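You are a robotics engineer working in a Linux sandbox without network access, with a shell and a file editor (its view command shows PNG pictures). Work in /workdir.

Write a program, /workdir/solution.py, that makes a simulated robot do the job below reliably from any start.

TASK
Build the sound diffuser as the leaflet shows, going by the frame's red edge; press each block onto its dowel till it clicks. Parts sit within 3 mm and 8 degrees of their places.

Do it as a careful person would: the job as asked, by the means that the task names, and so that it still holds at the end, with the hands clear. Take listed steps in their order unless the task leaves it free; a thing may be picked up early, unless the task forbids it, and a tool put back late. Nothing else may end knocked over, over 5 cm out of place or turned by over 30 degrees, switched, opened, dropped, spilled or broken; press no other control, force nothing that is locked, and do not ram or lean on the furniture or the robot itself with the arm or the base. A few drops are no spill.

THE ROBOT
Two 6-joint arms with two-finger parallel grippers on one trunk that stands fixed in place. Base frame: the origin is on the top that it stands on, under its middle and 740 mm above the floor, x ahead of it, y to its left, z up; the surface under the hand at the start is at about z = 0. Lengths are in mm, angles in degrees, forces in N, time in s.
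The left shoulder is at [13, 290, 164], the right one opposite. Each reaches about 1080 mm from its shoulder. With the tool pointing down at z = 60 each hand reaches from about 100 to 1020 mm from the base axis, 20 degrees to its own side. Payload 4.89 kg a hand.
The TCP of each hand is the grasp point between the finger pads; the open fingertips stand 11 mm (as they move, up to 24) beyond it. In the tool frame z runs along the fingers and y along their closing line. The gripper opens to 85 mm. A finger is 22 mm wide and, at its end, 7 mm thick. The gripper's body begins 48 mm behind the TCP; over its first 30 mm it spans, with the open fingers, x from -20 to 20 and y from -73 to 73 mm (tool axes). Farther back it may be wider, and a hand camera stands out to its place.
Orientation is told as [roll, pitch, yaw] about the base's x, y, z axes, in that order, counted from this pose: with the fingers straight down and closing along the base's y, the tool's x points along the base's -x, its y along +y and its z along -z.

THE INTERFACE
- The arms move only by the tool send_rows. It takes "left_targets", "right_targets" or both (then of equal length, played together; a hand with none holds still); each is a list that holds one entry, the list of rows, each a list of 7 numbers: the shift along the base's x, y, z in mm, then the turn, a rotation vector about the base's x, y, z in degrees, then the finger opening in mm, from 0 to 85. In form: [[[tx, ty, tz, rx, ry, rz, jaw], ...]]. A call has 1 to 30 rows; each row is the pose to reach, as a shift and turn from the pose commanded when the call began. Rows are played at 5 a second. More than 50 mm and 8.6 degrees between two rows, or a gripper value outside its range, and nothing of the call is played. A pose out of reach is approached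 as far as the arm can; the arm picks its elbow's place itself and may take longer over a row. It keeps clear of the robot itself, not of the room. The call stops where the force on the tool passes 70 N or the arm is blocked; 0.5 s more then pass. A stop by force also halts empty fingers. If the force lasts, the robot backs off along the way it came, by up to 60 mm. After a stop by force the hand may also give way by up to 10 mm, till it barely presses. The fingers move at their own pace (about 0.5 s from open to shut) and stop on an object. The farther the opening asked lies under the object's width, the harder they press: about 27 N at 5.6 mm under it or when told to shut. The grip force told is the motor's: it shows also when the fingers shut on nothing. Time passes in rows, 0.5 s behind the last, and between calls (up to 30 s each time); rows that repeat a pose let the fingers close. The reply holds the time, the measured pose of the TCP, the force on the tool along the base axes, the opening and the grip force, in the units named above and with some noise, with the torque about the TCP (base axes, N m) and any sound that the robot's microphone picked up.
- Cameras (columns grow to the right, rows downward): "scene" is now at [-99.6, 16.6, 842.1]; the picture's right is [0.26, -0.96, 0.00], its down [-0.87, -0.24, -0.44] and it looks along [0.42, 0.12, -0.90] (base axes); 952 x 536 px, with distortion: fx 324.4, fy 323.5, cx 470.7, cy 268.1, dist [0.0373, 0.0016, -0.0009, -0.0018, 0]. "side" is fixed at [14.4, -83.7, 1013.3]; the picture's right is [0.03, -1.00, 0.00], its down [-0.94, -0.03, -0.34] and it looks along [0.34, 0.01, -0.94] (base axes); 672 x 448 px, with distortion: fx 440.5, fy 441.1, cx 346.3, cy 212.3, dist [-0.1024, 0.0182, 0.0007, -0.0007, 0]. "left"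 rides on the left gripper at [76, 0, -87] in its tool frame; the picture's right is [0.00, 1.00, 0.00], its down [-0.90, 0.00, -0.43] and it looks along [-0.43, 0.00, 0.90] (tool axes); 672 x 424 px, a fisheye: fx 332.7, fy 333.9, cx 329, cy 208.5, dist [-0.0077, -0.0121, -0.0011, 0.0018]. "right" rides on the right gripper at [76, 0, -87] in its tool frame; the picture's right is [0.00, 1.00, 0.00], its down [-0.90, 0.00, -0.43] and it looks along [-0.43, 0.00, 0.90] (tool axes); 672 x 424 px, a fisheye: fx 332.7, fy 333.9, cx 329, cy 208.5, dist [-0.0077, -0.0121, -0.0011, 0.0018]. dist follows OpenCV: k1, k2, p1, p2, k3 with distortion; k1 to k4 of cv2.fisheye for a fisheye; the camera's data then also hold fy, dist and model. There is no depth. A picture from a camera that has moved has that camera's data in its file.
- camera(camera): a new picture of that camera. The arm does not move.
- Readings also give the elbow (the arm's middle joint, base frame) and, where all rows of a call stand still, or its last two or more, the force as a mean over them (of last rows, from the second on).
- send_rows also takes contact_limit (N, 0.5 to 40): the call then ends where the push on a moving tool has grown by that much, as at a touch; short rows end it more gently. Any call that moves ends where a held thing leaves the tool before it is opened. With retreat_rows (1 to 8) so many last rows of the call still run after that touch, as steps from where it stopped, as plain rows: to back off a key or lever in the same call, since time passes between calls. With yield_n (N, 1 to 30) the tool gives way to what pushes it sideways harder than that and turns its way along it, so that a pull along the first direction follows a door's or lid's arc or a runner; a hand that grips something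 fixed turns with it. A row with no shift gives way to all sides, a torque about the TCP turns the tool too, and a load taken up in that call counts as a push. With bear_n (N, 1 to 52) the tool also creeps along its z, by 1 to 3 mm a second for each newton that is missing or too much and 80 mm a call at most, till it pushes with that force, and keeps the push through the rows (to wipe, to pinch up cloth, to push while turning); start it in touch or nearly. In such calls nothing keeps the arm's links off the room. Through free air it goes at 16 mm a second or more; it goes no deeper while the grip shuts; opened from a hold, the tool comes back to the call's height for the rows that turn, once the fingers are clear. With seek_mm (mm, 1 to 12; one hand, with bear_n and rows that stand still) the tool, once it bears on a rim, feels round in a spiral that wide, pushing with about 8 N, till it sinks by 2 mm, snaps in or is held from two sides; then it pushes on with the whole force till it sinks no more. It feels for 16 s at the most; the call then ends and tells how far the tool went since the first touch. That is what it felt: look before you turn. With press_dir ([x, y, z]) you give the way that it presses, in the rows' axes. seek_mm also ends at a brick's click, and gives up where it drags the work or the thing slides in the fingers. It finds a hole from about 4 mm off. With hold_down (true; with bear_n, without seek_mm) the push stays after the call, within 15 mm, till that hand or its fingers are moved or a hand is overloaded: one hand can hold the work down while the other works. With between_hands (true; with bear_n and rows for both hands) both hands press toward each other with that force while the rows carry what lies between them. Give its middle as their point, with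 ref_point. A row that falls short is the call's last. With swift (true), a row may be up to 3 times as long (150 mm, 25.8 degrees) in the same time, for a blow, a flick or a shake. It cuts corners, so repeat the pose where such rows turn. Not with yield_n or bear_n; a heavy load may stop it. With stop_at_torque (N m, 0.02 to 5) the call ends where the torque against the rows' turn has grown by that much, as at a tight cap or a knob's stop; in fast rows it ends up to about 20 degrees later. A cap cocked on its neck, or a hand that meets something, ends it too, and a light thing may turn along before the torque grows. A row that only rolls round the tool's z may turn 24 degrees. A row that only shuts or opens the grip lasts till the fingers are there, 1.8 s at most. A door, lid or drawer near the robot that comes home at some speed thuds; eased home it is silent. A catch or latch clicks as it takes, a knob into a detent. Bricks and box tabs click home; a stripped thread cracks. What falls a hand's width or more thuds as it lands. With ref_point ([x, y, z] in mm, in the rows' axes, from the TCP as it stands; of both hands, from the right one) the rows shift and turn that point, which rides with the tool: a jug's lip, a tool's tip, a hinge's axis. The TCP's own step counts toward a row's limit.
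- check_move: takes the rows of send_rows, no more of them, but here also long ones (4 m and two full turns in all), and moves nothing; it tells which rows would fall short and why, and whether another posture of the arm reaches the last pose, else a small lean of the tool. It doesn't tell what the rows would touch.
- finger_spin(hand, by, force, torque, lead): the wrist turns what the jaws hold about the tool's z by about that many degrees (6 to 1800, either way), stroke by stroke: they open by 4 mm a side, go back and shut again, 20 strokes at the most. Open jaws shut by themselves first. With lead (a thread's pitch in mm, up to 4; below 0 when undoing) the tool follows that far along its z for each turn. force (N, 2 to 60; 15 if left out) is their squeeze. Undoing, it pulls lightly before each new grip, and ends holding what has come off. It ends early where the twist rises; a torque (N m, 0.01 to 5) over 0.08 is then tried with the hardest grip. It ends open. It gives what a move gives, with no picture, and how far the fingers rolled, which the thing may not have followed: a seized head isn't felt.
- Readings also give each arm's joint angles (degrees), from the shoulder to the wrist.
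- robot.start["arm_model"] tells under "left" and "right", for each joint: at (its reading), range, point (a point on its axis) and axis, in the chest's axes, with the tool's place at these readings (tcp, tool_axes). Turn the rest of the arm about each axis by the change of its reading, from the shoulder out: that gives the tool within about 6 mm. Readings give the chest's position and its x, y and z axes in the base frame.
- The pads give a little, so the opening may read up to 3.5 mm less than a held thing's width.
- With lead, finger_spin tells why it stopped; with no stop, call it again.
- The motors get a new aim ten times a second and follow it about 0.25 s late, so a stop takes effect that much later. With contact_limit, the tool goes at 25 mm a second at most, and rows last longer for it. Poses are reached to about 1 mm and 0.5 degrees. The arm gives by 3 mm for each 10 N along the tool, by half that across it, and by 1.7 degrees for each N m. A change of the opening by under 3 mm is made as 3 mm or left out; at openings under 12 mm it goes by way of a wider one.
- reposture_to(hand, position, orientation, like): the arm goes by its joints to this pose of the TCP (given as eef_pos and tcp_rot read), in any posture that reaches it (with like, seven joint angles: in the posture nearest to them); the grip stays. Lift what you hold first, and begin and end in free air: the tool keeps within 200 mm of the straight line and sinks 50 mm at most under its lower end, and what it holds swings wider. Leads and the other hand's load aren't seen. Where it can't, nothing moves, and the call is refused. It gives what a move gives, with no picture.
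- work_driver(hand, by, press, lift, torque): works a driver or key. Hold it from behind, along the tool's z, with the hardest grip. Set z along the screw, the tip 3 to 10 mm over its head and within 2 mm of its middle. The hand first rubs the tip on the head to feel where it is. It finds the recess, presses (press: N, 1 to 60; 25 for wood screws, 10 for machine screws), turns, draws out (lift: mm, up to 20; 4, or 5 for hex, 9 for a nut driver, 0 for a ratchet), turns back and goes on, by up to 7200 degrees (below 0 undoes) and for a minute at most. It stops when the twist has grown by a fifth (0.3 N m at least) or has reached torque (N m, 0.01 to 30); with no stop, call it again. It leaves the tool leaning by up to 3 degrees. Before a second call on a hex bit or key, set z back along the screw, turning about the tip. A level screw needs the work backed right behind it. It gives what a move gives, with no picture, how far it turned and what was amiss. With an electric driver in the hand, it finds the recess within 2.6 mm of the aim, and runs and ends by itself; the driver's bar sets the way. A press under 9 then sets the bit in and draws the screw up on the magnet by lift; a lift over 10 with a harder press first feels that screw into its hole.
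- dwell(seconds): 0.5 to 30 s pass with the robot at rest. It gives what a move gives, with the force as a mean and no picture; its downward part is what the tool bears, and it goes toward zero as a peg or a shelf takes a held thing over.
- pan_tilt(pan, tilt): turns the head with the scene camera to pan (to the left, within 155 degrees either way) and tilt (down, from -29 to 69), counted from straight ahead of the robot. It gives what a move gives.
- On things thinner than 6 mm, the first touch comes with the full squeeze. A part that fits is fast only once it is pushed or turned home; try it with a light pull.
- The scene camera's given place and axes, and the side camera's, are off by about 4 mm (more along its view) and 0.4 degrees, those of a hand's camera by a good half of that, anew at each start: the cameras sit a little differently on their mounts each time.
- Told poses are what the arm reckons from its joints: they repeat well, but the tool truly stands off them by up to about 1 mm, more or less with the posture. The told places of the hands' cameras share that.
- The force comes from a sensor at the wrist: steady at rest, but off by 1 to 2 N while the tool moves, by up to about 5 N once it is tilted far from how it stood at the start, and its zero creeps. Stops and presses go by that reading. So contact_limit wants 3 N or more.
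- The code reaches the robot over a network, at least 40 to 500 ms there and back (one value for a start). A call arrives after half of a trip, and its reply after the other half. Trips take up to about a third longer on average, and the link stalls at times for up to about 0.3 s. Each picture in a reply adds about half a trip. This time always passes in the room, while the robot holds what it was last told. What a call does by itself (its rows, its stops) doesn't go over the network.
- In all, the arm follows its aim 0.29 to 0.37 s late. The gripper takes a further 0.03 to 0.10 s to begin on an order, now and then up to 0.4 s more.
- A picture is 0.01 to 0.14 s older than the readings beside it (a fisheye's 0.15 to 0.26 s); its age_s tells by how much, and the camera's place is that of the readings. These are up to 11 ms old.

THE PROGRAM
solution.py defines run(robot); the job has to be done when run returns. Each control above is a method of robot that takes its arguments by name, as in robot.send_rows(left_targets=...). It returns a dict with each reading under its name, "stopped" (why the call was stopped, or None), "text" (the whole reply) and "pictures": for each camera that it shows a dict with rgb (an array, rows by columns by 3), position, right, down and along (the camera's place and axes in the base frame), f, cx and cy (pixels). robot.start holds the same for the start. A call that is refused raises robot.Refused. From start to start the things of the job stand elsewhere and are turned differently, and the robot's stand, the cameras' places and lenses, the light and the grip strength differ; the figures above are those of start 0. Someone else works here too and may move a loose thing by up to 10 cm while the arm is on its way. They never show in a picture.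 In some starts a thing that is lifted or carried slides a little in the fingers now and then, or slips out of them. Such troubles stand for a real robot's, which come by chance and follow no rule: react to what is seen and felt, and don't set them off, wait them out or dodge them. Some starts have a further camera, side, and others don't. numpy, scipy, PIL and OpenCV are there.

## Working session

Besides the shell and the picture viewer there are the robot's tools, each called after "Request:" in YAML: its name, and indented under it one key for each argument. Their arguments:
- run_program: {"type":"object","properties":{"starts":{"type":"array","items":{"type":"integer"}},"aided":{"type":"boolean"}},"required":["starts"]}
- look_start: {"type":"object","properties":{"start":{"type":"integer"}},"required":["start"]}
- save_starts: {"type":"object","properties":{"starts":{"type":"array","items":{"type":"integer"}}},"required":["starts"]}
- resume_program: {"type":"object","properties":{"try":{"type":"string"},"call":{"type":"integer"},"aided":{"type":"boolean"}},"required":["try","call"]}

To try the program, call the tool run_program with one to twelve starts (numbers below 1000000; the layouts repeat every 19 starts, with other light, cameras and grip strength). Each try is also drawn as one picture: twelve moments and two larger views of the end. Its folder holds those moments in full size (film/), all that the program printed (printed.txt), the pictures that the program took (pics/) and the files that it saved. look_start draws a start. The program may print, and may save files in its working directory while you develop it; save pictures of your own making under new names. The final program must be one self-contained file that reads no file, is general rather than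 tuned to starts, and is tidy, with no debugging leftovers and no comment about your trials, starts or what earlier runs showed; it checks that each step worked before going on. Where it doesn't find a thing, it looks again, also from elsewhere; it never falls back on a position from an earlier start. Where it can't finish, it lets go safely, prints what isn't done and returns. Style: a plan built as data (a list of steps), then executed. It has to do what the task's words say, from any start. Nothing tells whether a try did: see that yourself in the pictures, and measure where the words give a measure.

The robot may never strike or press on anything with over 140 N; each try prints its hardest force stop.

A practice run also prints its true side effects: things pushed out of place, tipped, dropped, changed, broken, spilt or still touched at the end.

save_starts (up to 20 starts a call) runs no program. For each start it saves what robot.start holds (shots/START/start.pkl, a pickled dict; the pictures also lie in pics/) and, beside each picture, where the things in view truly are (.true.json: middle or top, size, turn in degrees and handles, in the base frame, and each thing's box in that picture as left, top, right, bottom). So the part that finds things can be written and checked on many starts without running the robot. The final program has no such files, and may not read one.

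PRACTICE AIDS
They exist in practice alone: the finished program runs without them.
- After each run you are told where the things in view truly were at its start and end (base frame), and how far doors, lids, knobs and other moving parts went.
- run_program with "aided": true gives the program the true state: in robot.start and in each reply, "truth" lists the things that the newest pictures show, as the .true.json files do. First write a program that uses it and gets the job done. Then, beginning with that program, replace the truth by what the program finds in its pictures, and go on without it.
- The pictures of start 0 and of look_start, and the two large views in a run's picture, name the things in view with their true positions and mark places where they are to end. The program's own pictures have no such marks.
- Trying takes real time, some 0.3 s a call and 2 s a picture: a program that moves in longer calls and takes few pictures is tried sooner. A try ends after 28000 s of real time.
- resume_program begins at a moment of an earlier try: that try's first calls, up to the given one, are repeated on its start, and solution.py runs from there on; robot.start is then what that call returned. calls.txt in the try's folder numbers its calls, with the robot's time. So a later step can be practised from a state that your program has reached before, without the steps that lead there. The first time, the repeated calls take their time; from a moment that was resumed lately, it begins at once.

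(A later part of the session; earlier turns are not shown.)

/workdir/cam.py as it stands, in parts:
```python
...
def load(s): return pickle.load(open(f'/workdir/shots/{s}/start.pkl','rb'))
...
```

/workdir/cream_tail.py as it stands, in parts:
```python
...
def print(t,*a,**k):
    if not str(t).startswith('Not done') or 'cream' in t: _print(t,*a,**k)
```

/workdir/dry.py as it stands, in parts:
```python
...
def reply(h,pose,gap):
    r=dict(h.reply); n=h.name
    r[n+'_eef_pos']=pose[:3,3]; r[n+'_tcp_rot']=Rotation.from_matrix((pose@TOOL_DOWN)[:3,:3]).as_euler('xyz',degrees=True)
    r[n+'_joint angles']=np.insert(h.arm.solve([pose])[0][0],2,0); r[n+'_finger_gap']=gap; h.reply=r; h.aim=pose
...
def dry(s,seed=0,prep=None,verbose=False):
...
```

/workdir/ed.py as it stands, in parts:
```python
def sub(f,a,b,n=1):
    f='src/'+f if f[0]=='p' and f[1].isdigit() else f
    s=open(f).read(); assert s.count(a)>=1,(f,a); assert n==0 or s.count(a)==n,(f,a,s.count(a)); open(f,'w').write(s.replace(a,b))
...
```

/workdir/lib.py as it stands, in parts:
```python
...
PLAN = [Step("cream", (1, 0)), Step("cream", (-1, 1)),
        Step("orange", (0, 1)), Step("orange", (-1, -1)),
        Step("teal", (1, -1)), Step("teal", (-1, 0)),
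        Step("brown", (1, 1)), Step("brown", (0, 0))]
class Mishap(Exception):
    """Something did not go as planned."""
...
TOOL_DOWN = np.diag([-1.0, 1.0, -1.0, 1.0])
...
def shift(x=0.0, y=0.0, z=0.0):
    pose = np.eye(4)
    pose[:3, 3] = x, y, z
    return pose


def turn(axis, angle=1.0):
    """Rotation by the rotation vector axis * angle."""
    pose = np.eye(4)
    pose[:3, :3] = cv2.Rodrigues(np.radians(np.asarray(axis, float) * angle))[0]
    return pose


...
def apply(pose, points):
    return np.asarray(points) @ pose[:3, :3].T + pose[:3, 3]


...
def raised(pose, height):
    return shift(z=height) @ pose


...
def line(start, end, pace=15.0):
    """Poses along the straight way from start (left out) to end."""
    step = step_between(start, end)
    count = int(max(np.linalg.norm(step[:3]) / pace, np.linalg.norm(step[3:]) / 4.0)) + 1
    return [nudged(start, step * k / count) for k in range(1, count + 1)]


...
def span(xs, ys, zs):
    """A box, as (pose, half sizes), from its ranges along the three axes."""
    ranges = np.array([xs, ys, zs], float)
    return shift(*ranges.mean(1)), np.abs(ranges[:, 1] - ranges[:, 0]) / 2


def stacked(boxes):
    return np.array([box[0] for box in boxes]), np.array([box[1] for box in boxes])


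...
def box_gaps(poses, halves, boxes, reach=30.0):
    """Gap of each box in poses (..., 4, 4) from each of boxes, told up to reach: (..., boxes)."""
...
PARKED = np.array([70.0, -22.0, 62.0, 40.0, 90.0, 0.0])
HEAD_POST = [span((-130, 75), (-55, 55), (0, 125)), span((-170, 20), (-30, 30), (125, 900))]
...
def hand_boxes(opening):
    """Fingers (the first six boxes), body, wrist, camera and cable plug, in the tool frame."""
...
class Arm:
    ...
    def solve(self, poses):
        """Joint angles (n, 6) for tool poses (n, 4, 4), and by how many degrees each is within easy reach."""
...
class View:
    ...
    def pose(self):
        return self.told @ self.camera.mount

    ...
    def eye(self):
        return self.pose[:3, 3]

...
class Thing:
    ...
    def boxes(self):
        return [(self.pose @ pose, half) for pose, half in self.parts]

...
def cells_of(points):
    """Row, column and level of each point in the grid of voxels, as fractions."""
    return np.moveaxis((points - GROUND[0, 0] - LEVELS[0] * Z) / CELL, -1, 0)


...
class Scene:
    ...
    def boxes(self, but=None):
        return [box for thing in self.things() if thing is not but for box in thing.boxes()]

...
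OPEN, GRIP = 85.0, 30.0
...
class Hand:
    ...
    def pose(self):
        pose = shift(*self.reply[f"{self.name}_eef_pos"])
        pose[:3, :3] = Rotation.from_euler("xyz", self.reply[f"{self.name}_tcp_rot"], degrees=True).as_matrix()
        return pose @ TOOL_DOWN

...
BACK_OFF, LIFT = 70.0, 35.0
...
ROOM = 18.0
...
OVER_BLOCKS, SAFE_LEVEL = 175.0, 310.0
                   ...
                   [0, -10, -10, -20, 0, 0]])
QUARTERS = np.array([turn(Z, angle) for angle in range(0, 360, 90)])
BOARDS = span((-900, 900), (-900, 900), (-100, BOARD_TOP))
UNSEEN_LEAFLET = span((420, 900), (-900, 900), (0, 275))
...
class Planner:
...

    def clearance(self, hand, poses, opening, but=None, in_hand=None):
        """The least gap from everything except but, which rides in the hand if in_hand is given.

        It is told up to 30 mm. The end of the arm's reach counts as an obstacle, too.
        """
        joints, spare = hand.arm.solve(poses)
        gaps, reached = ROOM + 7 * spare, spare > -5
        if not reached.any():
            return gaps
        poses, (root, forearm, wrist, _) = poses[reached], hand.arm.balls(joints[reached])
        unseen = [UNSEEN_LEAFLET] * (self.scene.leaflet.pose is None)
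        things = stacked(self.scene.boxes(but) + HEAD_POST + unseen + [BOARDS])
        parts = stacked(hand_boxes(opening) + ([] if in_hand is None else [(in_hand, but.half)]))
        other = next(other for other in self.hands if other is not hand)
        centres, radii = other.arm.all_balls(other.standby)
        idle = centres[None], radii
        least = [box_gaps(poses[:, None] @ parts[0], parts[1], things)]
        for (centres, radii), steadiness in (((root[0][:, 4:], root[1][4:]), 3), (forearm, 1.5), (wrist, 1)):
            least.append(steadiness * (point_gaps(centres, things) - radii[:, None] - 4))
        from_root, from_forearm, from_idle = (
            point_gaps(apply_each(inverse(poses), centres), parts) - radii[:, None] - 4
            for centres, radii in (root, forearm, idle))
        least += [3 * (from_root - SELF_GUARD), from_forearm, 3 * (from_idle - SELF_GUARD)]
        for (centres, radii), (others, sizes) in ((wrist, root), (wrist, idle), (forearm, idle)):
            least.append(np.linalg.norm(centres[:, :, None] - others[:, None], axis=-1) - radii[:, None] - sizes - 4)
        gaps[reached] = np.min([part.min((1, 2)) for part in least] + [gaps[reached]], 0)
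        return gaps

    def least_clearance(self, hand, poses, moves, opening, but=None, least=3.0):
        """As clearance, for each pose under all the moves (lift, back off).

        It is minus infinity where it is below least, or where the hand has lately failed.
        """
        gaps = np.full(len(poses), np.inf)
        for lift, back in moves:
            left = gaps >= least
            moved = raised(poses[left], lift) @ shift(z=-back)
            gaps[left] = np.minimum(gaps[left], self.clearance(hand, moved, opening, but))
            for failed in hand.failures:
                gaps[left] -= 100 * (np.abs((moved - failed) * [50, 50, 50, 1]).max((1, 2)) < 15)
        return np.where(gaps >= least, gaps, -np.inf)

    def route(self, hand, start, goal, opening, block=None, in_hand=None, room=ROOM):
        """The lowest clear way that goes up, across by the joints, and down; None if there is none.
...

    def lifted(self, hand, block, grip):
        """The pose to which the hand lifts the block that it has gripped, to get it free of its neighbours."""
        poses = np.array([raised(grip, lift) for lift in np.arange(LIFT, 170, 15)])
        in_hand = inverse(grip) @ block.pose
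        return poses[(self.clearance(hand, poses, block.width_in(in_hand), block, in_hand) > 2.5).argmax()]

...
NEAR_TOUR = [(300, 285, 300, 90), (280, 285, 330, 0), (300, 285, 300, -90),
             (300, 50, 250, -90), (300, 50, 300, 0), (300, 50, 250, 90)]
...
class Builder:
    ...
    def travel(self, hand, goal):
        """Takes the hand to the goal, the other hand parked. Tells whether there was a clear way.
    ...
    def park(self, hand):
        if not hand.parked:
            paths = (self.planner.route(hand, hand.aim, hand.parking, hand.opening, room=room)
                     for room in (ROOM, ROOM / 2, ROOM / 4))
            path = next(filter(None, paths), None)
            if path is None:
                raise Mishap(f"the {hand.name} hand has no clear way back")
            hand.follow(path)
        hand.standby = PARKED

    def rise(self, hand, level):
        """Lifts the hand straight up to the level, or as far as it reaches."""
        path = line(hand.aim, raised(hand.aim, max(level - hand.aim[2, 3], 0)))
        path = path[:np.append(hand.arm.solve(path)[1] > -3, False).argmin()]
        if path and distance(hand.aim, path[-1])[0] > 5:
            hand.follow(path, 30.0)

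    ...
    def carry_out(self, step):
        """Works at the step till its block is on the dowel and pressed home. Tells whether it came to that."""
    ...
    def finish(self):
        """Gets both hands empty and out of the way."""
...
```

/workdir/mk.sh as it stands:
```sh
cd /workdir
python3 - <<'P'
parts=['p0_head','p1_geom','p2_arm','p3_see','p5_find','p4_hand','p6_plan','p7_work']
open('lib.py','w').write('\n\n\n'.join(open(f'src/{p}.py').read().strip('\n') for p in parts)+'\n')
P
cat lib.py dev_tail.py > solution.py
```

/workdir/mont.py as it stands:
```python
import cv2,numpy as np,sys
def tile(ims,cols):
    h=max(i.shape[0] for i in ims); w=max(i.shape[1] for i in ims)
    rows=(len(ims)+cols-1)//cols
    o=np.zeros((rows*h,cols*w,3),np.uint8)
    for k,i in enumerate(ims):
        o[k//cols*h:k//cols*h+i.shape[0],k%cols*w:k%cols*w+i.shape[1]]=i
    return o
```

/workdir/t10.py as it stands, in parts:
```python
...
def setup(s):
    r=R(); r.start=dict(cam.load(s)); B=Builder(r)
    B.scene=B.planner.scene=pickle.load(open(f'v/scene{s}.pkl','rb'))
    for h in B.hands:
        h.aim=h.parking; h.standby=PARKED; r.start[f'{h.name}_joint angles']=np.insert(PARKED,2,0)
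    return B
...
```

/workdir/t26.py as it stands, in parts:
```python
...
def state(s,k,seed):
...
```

```bash
cd /workdir && cp lib.py v/solution_v2.py && cat > solution.py <<'EOF'
import pickle
def run(robot):
    d={k:v for k,v in robot.start.items() if k!='pictures'}
    pickle.dump(d,open('state.pkl','wb'))
    print({k:v for k,v in d.items() if k.startswith(('left','right'))})
    print(d.get('text'))
EOF
cat dry.py | head -80; cat all4.sh; cat t37.py
```

```text
# kinematic dry run of the planner with perfect perception
from t10 import *
import lib
def reply(h,pose,gap):
    r=dict(h.reply); n=h.name
    r[n+'_eef_pos']=pose[:3,3]; r[n+'_tcp_rot']=Rotation.from_matrix((pose@TOOL_DOWN)[:3,:3]).as_euler('xyz',degrees=True)
    r[n+'_joint angles']=np.insert(h.arm.solve([pose])[0][0],2,0); r[n+'_finger_gap']=gap; h.reply=r; h.aim=pose
def send(h,poses,**o):
    reply(h,poses[-1],(h.held.width_in(h.in_hand) if h.held else 45) if h.opening==GRIP else h.opening)
    if 'bear_n' in o: h.clicked=True
    if o.get('contact_limit')==4.0: reply(h,raised(poses[-1],8),h.gap); return False
    if o.get('contact_limit')==6.0 and h.opening==0: return False
    return True
Hand.send=send; Hand.gripping=property(lambda h: h.held is not None); import warnings; warnings.simplefilter('ignore')
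def dry(s,seed=0,prep=None,verbose=False):
    B=setup(s); sc=B.scene; rng=np.random.default_rng(seed); B.calibrated=True; out=[]
    for h in B.hands: reply(h,h.parking,85)
    for b in sc.blocks:
        if not b.upright and rng.random()<.5: b.pose=b.pose@turn(X,180)
        b.bore_known=True
    if prep: prep(B,rng)
    B.look=lambda h: setattr(h.held,'pose',h.pose@h.in_hand) if h.held else None
    B.refit=lambda *a: None; lib.read_bore=lib.choose_axis=lambda *a: None
    def survey(): sc.certain=True; out.append('!')
    B.survey=survey
    lg=B.let_go
    def let_go(h,o):
        b=h.held; lg(h,o)
        out.append(b.colour[0].upper()+h.name[0] if b.seat is not None else b.colour[0]+h.name[0]+('^' if b.upright else '_')+('%s'%b.pose[:2,3].round() if verbose else ''))
    B.let_go=let_go; t=time.process_time()
    ok=all(B.carry_out(st) for st in PLAN); B.finish()
    return ok,' '.join(out),round(time.process_time()-t),B
if __name__=='__main__':
    lib.MOVES_PER_STEP=9
    for s in map(int,sys.argv[1:]): print(s,*dry(s)[:3],flush=True)
(OMP_NUM_THREADS=1 python3 $1 0 1 2 3 4 5 6 7 8 9 > v/o1 2>&1 & OMP_NUM_THREADS=1 python3 $1 10 11 12 13 14 15 16 17 18 > v/o2 2>&1; wait); cat v/o1 v/o2
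# offline replay of surveys from a run without snapshots
from sn import *
from dry import reply
import lib
run='runs/025_start116'
fs=[f for f in sorted(glob.glob(run+'/pics/*.json'),key=lambda f:int(os.path.basename(f).split('_')[0])) if not os.path.basename(f).startswith('000') and 'true' not in f]
num=lambda f:int(os.path.basename(f).split('_')[0])
r=FakeRobot(); r.start=dict(cam.load(116%19)); B=Builder(r); sc=B.scene
def view(f):
    c=json.load(open(f)); c['rgb']=cv2.imread(f[:-5]+'.png')[:,:,::-1]
    h=next(h for h in B.hands if h.name in f[-12:])
    for g in B.hands: reply(g,g.parking,85)
    reply(h,told_pose(c)@inverse(h.lens),85); r.camera=lambda camera:{'pictures':{camera:c}}
    return B.picture(h)
def views(a,b): return [view(f) for f in fs if a<=num(f)<=b]
def show():
    for t in sc.movable(): print('   ',t.name,None if t.pose is None else (t.pose[:3,3].round(),t.pose[:3,2].round(2)))
sc.update([view(f) for f in fs[:12]],[h.camera for h in B.hands])
for b,p in zip(sc.blocks[:2],((1,0),(-1,1))): b.seat=seat_of(b,p); sc.frame.riders.append(b)
sc.frame.move(sc.frame.pose)
V=views(183,216); print(len(V)); sc.update(V,[]); show()
o=min((b for b in sc.blocks if b.colour=='orange'),key=lambda b:b.pose[1,3]); p0=o.pose
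print('cred',credence(o,V,sc.things()))
ims=[]
def draw(v):
    im=np.ascontiguousarray(v.rgb[:,:,::-1].astype(np.uint8))
    for u in v.project(visible_edges(v,o,sc.things())[0]): cv2.circle(im,tuple(np.rint(u).astype(int).tolist()),1,(255,0,0),-1)
    ims.append(im)
for n in (219,253,287):
    v=views(n,n)[0]; o.pose=p0; draw(v); s0=sharpness(o,[v],sc.things(),2.0)
    fit([o],[v],(10,6,3,2,2),sc.things(),slack=[4]*6); print(n,s0,step_between(p0,o.pose).round(1),sharpness(o,[v],sc.things(),2.0)); draw(v)
from mont import tile
cv2.imwrite('v/a.png',tile(ims,2))
```

Request:
resume_program:
  try: "035_start135"
  call: 72

```text
start 135: the program ran to its end; ended at 165 s after 0 calls; force stops 0; side effects: df cream0 is still touched; picture: runs/036_start135/film.png
truly, at the start (base frame, mm): diffuser frame middle [222.0, 94.0, 18.0], turned -95.0 degrees; cream diffuser block middle [136.0, 263.0, 26.0], turned 74.0 degrees; cream diffuser block middle [145.0, -71.0, 25.0], turned 85.0 degrees; orange diffuser block middle [231.0, 339.0, 31.0], turned 13.0 degrees; orange diffuser block middle [153.0, -200.0, 31.0], turned -120.0 degrees; teal diffuser block middle [274.0, 255.0, 56.0], turned -89.0 degrees; teal diffuser block middle [263.0, -59.0, 31.0], turned 136.0 degrees; brown diffuser block middle [327.0, 363.0, 31.0], turned 101.0 degrees; brown diffuser block middle [352.0, -157.0, 31.0], turned -175.0 degrees; diffuser leaflet middle [532.0, 107.0, 133.0], turned -90.0 degrees
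truly, at the end (base frame, mm): diffuser frame middle [222.0, 94.0, 18.0], turned -95.0 degrees; cream diffuser block middle [75.0, 277.0, 20.0], turned 76.0 degrees; cream diffuser block middle [268.0, 90.0, 35.0], turned -95.0 degrees; orange diffuser block middle [231.0, 339.0, 31.0], turned 14.0 degrees; orange diffuser block middle [153.0, -200.0, 31.0], turned -119.0 degrees; teal diffuser block middle [274.0, 255.0, 56.0], turned -89.0 degrees; teal diffuser block middle [263.0, -59.0, 31.0], turned 137.0 degrees; brown diffuser block middle [327.0, 363.0, 31.0], turned 99.0 degrees; brown diffuser block middle [352.0, -157.0, 31.0], turned -172.0 degrees; first block board middle [272.0, 298.0, 4.0], turned -93.0 degrees; second block board middle [279.0, -130.0, 4.0], turned -94.0 degrees; diffuser leaflet middle [532.0, 107.0, 133.0], turned -90.0 degrees
{'left_eef_pos': [0.4, 192.8, 616.7], 'left_tcp_rot': [0.1, -0.1, -70.0], 'left_contact_force': [0.6, -0.3, -0.5], 'left_moment': [0.04, 0.09, -0.02], 'left_finger_gap': 85.2, 'left_grasp_force': 0.0, 'left_joint angles': [70.0, -22.0, 0.0, 62.0, 40.1, 90.1, -0.1], 'left_elbow': [-0.9, 566.8, 558.1], 'right_eef_pos': [124.3, 264.4, 66.1], 'right_tcp_rot': [-16.0, -3.7, 74.0], 'right_contact_force': [0.6, 0.6, 0.6], 'right_moment': [-0.1, -0.02, -0.03], 'right_finger_gap': 75.7, 'right_grasp_force': 0.1, 'right_joint angles': [79.1, 35.6, 0.0, 87.7, 125.6, 106.3, 5.3], 'right_elbow': [100.2, -176.0, 509.9], "right joints allow a turn about the tool's z of": [110.0, -170.0]}
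time_s: 164.5
left_eef_pos: [0.4, 192.8, 616.7]
left_tcp_rot: [0.1, -0.1, -70.0]
left_contact_force: [0.6, -0.3, -0.5]
left_moment: [0.04, 0.09, -0.02]
left_finger_gap: 85.2
left_grasp_force: 0.0
left_joint angles: [70.0, -22.0, 0.0, 62.0, 40.1, 90.1, -0.1]
left_elbow: [-0.9, 566.8, 558.1]
right_eef_pos: [124.3, 264.4, 66.1]
right_tcp_rot: [-16.0, -3.7, 74.0]
right_contact_force: [0.6, 0.6, 0.6]
right_moment: [-0.1, -0.02, -0.03]
right_finger_gap: 75.7
right_grasp_force: 0.1
right_joint angles: [79.1, 35.6, 0.0, 87.7, 125.6, 106.3, 5.3]
right_elbow: [100.2, -176.0, 509.9]
right joints allow a turn about the tool's z of: [110.0, -170.0]
chest position: [0.2, -0.2, 164.0]
chest axes: [[1.0, 0.0, 0.0], [0.0, 1.0, 0.0], [0.0, 0.0, 1.0]]
head pan, tilt: [12.8, 64.6]
stopped in row 13 (right hand): the force on the tool changed by as much as was asked; the commanded pose now lies on the row's line, as far along as the tool got
```

Request:
resume_program:
  try: "035_start135"
  call: 74

```text
start 135: the program ran to its end; ended at 169 s after 0 calls; force stops 0; side effects: none; picture: runs/037_start135/film.png
truly, at the start (base frame, mm): diffuser frame middle [222.0, 94.0, 18.0], turned -95.0 degrees; cream diffuser block middle [136.0, 263.0, 26.0], turned 74.0 degrees; cream diffuser block middle [145.0, -71.0, 25.0], turned 85.0 degrees; orange diffuser block middle [231.0, 339.0, 31.0], turned 13.0 degrees; orange diffuser block middle [153.0, -200.0, 31.0], turned -120.0 degrees; teal diffuser block middle [274.0, 255.0, 56.0], turned -89.0 degrees; teal diffuser block middle [263.0, -59.0, 31.0], turned 136.0 degrees; brown diffuser block middle [327.0, 363.0, 31.0], turned 101.0 degrees; brown diffuser block middle [352.0, -157.0, 31.0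], turned -175.0 degrees; diffuser leaflet middle [532.0, 107.0, 133.0], turned -90.0 degrees
truly, at the end (base frame, mm): diffuser frame middle [222.0, 94.0, 18.0], turned -95.0 degrees; cream diffuser block middle [74.0, 277.0, 20.0], turned 76.0 degrees; cream diffuser block middle [268.0, 90.0, 35.0], turned -95.0 degrees; orange diffuser block middle [231.0, 339.0, 31.0], turned 14.0 degrees; orange diffuser block middle [153.0, -200.0, 31.0], turned -119.0 degrees; teal diffuser block middle [274.0, 255.0, 56.0], turned -89.0 degrees; teal diffuser block middle [263.0, -59.0, 31.0], turned 137.0 degrees; brown diffuser block middle [327.0, 363.0, 31.0], turned 99.0 degrees; brown diffuser block middle [352.0, -157.0, 31.0], turned -172.0 degrees; first block board middle [272.0, 298.0, 4.0], turned -93.0 degrees
{'left_eef_pos': [0.4, 192.8, 616.7], 'left_tcp_rot': [0.1, -0.2, -70.0], 'left_contact_force': [0.2, 0.0, -0.3], 'left_moment': [-0.01, 0.03, -0.01], 'left_finger_gap': 85.2, 'left_grasp_force': 0.0, 'left_joint angles': [70.0, -22.0, 0.0, 62.0, 40.1, 90.1, -0.1], 'left_elbow': [-0.9, 566.8, 558.1], 'right_eef_pos': [104.1, 265.7, 310.3], 'right_tcp_rot': [-16.1, -3.8, 74.0], 'right_contact_force': [-0.1, 0.9, -0.5], 'right_moment': [-0.13, -0.02, -0.08], 'right_finger_gap': 76.0, 'right_grasp_force': 0.1, 'right_joint angles': [80.9, 25.7, 0.0, 65.4, 92.9, 106.5, 7.1], 'right_elbow': [82.2, -237.0, 546.9], "right joints allow a turn about the tool's z of": [160.0, -180.0]}
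time_s: 168.9
left_eef_pos: [0.4, 192.8, 616.7]
left_tcp_rot: [0.1, -0.2, -70.0]
left_contact_force: [0.2, 0.0, -0.3]
left_moment: [-0.01, 0.03, -0.01]
left_finger_gap: 85.2
left_grasp_force: 0.0
left_joint angles: [70.0, -22.0, 0.0, 62.0, 40.1, 90.1, -0.1]
left_elbow: [-0.9, 566.8, 558.1]
right_eef_pos: [104.1, 265.7, 310.3]
right_tcp_rot: [-16.1, -3.8, 74.0]
right_contact_force: [-0.1, 0.9, -0.5]
right_moment: [-0.13, -0.02, -0.08]
right_finger_gap: 76.0
right_grasp_force: 0.1
right_joint angles: [80.9, 25.7, 0.0, 65.4, 92.9, 106.5, 7.1]
right_elbow: [82.2, -237.0, 546.9]
right joints allow a turn about the tool's z of: [160.0, -180.0]
chest position: [0.2, -0.2, 164.0]
chest axes: [[1.0, 0.0, 0.0], [0.0, 1.0, 0.0], [0.0, 0.0, 1.0]]
head pan, tilt: [12.8, 64.6]
```

```bash
cd /workdir && cat t10.py | head -40; cat > t50.py <<'EOF'
from dry import *
import pickle
st=pickle.load(open('runs/037_start135/state.pkl','rb'))
B=setup(135%19); sc=B.scene; B.calibrated=True
R,L=B.hands
for h in B.hands:
    h.reply=st; h.aim=h.pose
L.standby=PARKED; sc.certain=False
top=R.aim
for dz in range(-180,60,15):
    p=raised(top,dz)
    print(round(p[2,3]), B.planner.clearance(R,p[None],85.).round(1), R.arm.solve([p])[1].round(1), [B.planner.route(R,p,R.parking,85.,room=r) is not None for r in (18,9,4.5)])
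EOF
python t50.py
```

```text
from tl import *
import sys,time,pickle
class R:
    class Refused(Exception): pass
def setup(s):
    r=R(); r.start=dict(cam.load(s)); B=Builder(r)
    B.scene=B.planner.scene=pickle.load(open(f'v/scene{s}.pkl','rb'))
    for h in B.hands:
        h.aim=h.parking; h.standby=PARKED; r.start[f'{h.name}_joint angles']=np.insert(PARKED,2,0)
    return B
if __name__=='__main__':
  for s,k in ((1,3),(2,2),(3,2),(4,3),(13,3),(17,1),(18,3),(2,0),(8,0),(12,0)):
    B=setup(s); sc=B.scene; b=sc.blocks[k]
    for o in sc.blocks[:k]: o.pose=None
    G=side_grasps(b,range(-165,181,15)); P=b.pose@G; u=(P[:,2,2]<-.3)&(np.abs(P[:,2,1])<.75); P=P[u]
    print(s,b.colour,b.pose[:3,3].round(),'axis',b.pose[:3,2],len(P),'picks',len(B.planner.picks(b,G)),'top',len(B.planner.picks(b,top_grasps(b))),'near',sorted((round(float(box_gaps(b.pose[None],b.half,stacked(o.boxes()[:1]),60)[0,0])),o.name[:2]) for o in sc.things() if o is not b)[:2])
    for h in B.hands:
        J,ok=h.arm.solve(P); g=B.planner.clearance(h,P,55,b)
        T=stacked(sc.boxes(b)+[BOARDS]); pa=stacked(hand_boxes(55)); gh=box_gaps(P[:,None]@pa[0],pa[1],T).min((1,2))
        i=g.argmax(); print('    ',h.name,'reach',ok.sum(),'best %.1f'%g.max(),'hand-only ok',(gh>3).sum(),'both',((gh>3)&ok).sum(),'all',(g>3).sum(),J[i].round())
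130 [-3.6] [53.6] [False, False, False]
145 [1.7] [53.6] [False, False, False]
160 [9.1] [53.6] [False, False, True]
175 [20.9] [53.6] [False, False, False]
190 [30.] [53.6] [False, False, False]
205 [30.] [53.6] [False, False, False]
220 [30.] [53.6] [False, False, False]
235 [30.] [53.6] [False, False, True]
250 [24.1] [53.6] [False, False, False]
265 [10.4] [53.6] [False, False, False]
280 [-4.2] [53.6] [False, False, False]
295 [-18.7] [53.4] [False, False, False]
310 [-33.1] [51.4] [False, False, False]
325 [-47.3] [49.2] [False, False, False]
340 [-61.1] [46.8] [False, False, False]
355 [-74.3] [44.4] [False, False, False]
```

```bash
cd /workdir && nproc && ls t*.py | tr '\n' ' ' && grep -l "prep" *.py; cat > t51.py <<'EOF'
# fault injection in the kinematic dry run, with the real survey ways
from dry import *
import io,collections,copy as _c
def shuffle(B,b,rng,reach=100):
    sc=B.scene
    for _ in range(200):
        a=rng.uniform(0,2*np.pi); d=rng.uniform(40,reach)
        p=shift(d*np.cos(a),d*np.sin(a))@b.pose
        roots=[span((s[0]-80,s[0]+80),(s[1]-80,s[1]+80),(0,200)) for s in (apply(h.arm.mirror,h.arm.shoulder) for h in B.hands)]
        if box_gaps(p[None],b.half,stacked(sc.boxes(but=b)+HEAD_POST+roots)).min()>8 and ndimage.map_coordinates(sc.area,cells_of(p[None,:3,3])[:2],order=0)[0]:
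            b.pose=p; return
def trial(s,seed,rate=0.1):
    B=setup(s); sc=B.scene; rng=np.random.default_rng(seed); B.calibrated=True; worst=[99]
    for h in B.hands: reply(h,h.parking,85)
    for b in sc.blocks:
        if not b.upright and rng.random()<.5: b.pose=b.pose@turn(X,180)
        b.bore_known=True
    for k in rng.choice(8,3,replace=False): shuffle(B,sc.blocks[k],rng)
    count=[0]
    def maybe(h):
        if sc.certain and rng.random()<rate and count[0]<12:
            count[0]+=1; raise Mishap('injected')
    def look(h):
        if h.held: h.held.pose=h.pose@h.in_hand
        maybe(h)
    B.look=look; B.refit=lambda *a: None; lib.read_bore=lib.choose_axis=lambda *a: None
    B.picture=lambda h: h.name
    tours=[]
    def update(views,c): sc.certain=True; tours.append(len(views))
    sc.update=update
    wd=B.withdraw
    def withdraw(h): wd(h); maybe(h)
    B.withdraw=withdraw
    tk=B.take
    def take(b,pick):
        h=pick.hand
        if rng.random()<rate and count[0]<12:
            count[0]+=1; h.opening=pick.opening
            if B.travel(h,b.pose@pick.grasp@shift(z=-BACK_OFF)): raise Mishap('injected')
        return tk(b,pick)
    B.take=take
    buf=io.StringIO(); t=time.process_time()
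    with contextlib.redirect_stdout(buf):
        ok=all(B.carry_out(st) for st in PLAN); B.finish()
    msgs=collections.Counter(l.split(': ',1)[1] for l in buf.getvalue().splitlines())
    return ok,all(h.parked for h in B.hands),dict(msgs),[n for n in tours if n<11],round(time.process_time()-t)
if __name__=='__main__':
    import os
    for s in map(int,sys.argv[1:]):
        for seed in range(int(os.environ.get('S0',0)),int(os.environ.get('S1',2))): print(s,seed,*trial(s,seed*100+s),flush=True)
EOF
time sh all4.sh t51.py
```

```text
2
t1.py t10.py t11.py t12.py t13.py t14.py t15.py t16.py t17.py t18.py t19.py t2.py t20.py t21.py t22.py t23.py t24.py t25.py t26.py t27.py t28.py t29.py t3.py t30.py t31.py t32.py t33.py t34.py t35.py t36.py t37.py t38.py t39.py t4.py t40.py t41.py t5.py t50.py t6.py t7.py t8.py t9.py tab.py tl.py tones.py dry.py
t27.py
Still running in the background as job /tmp/bash_jobs.1000/493e4b8f3aa4 (pid 8927).
```

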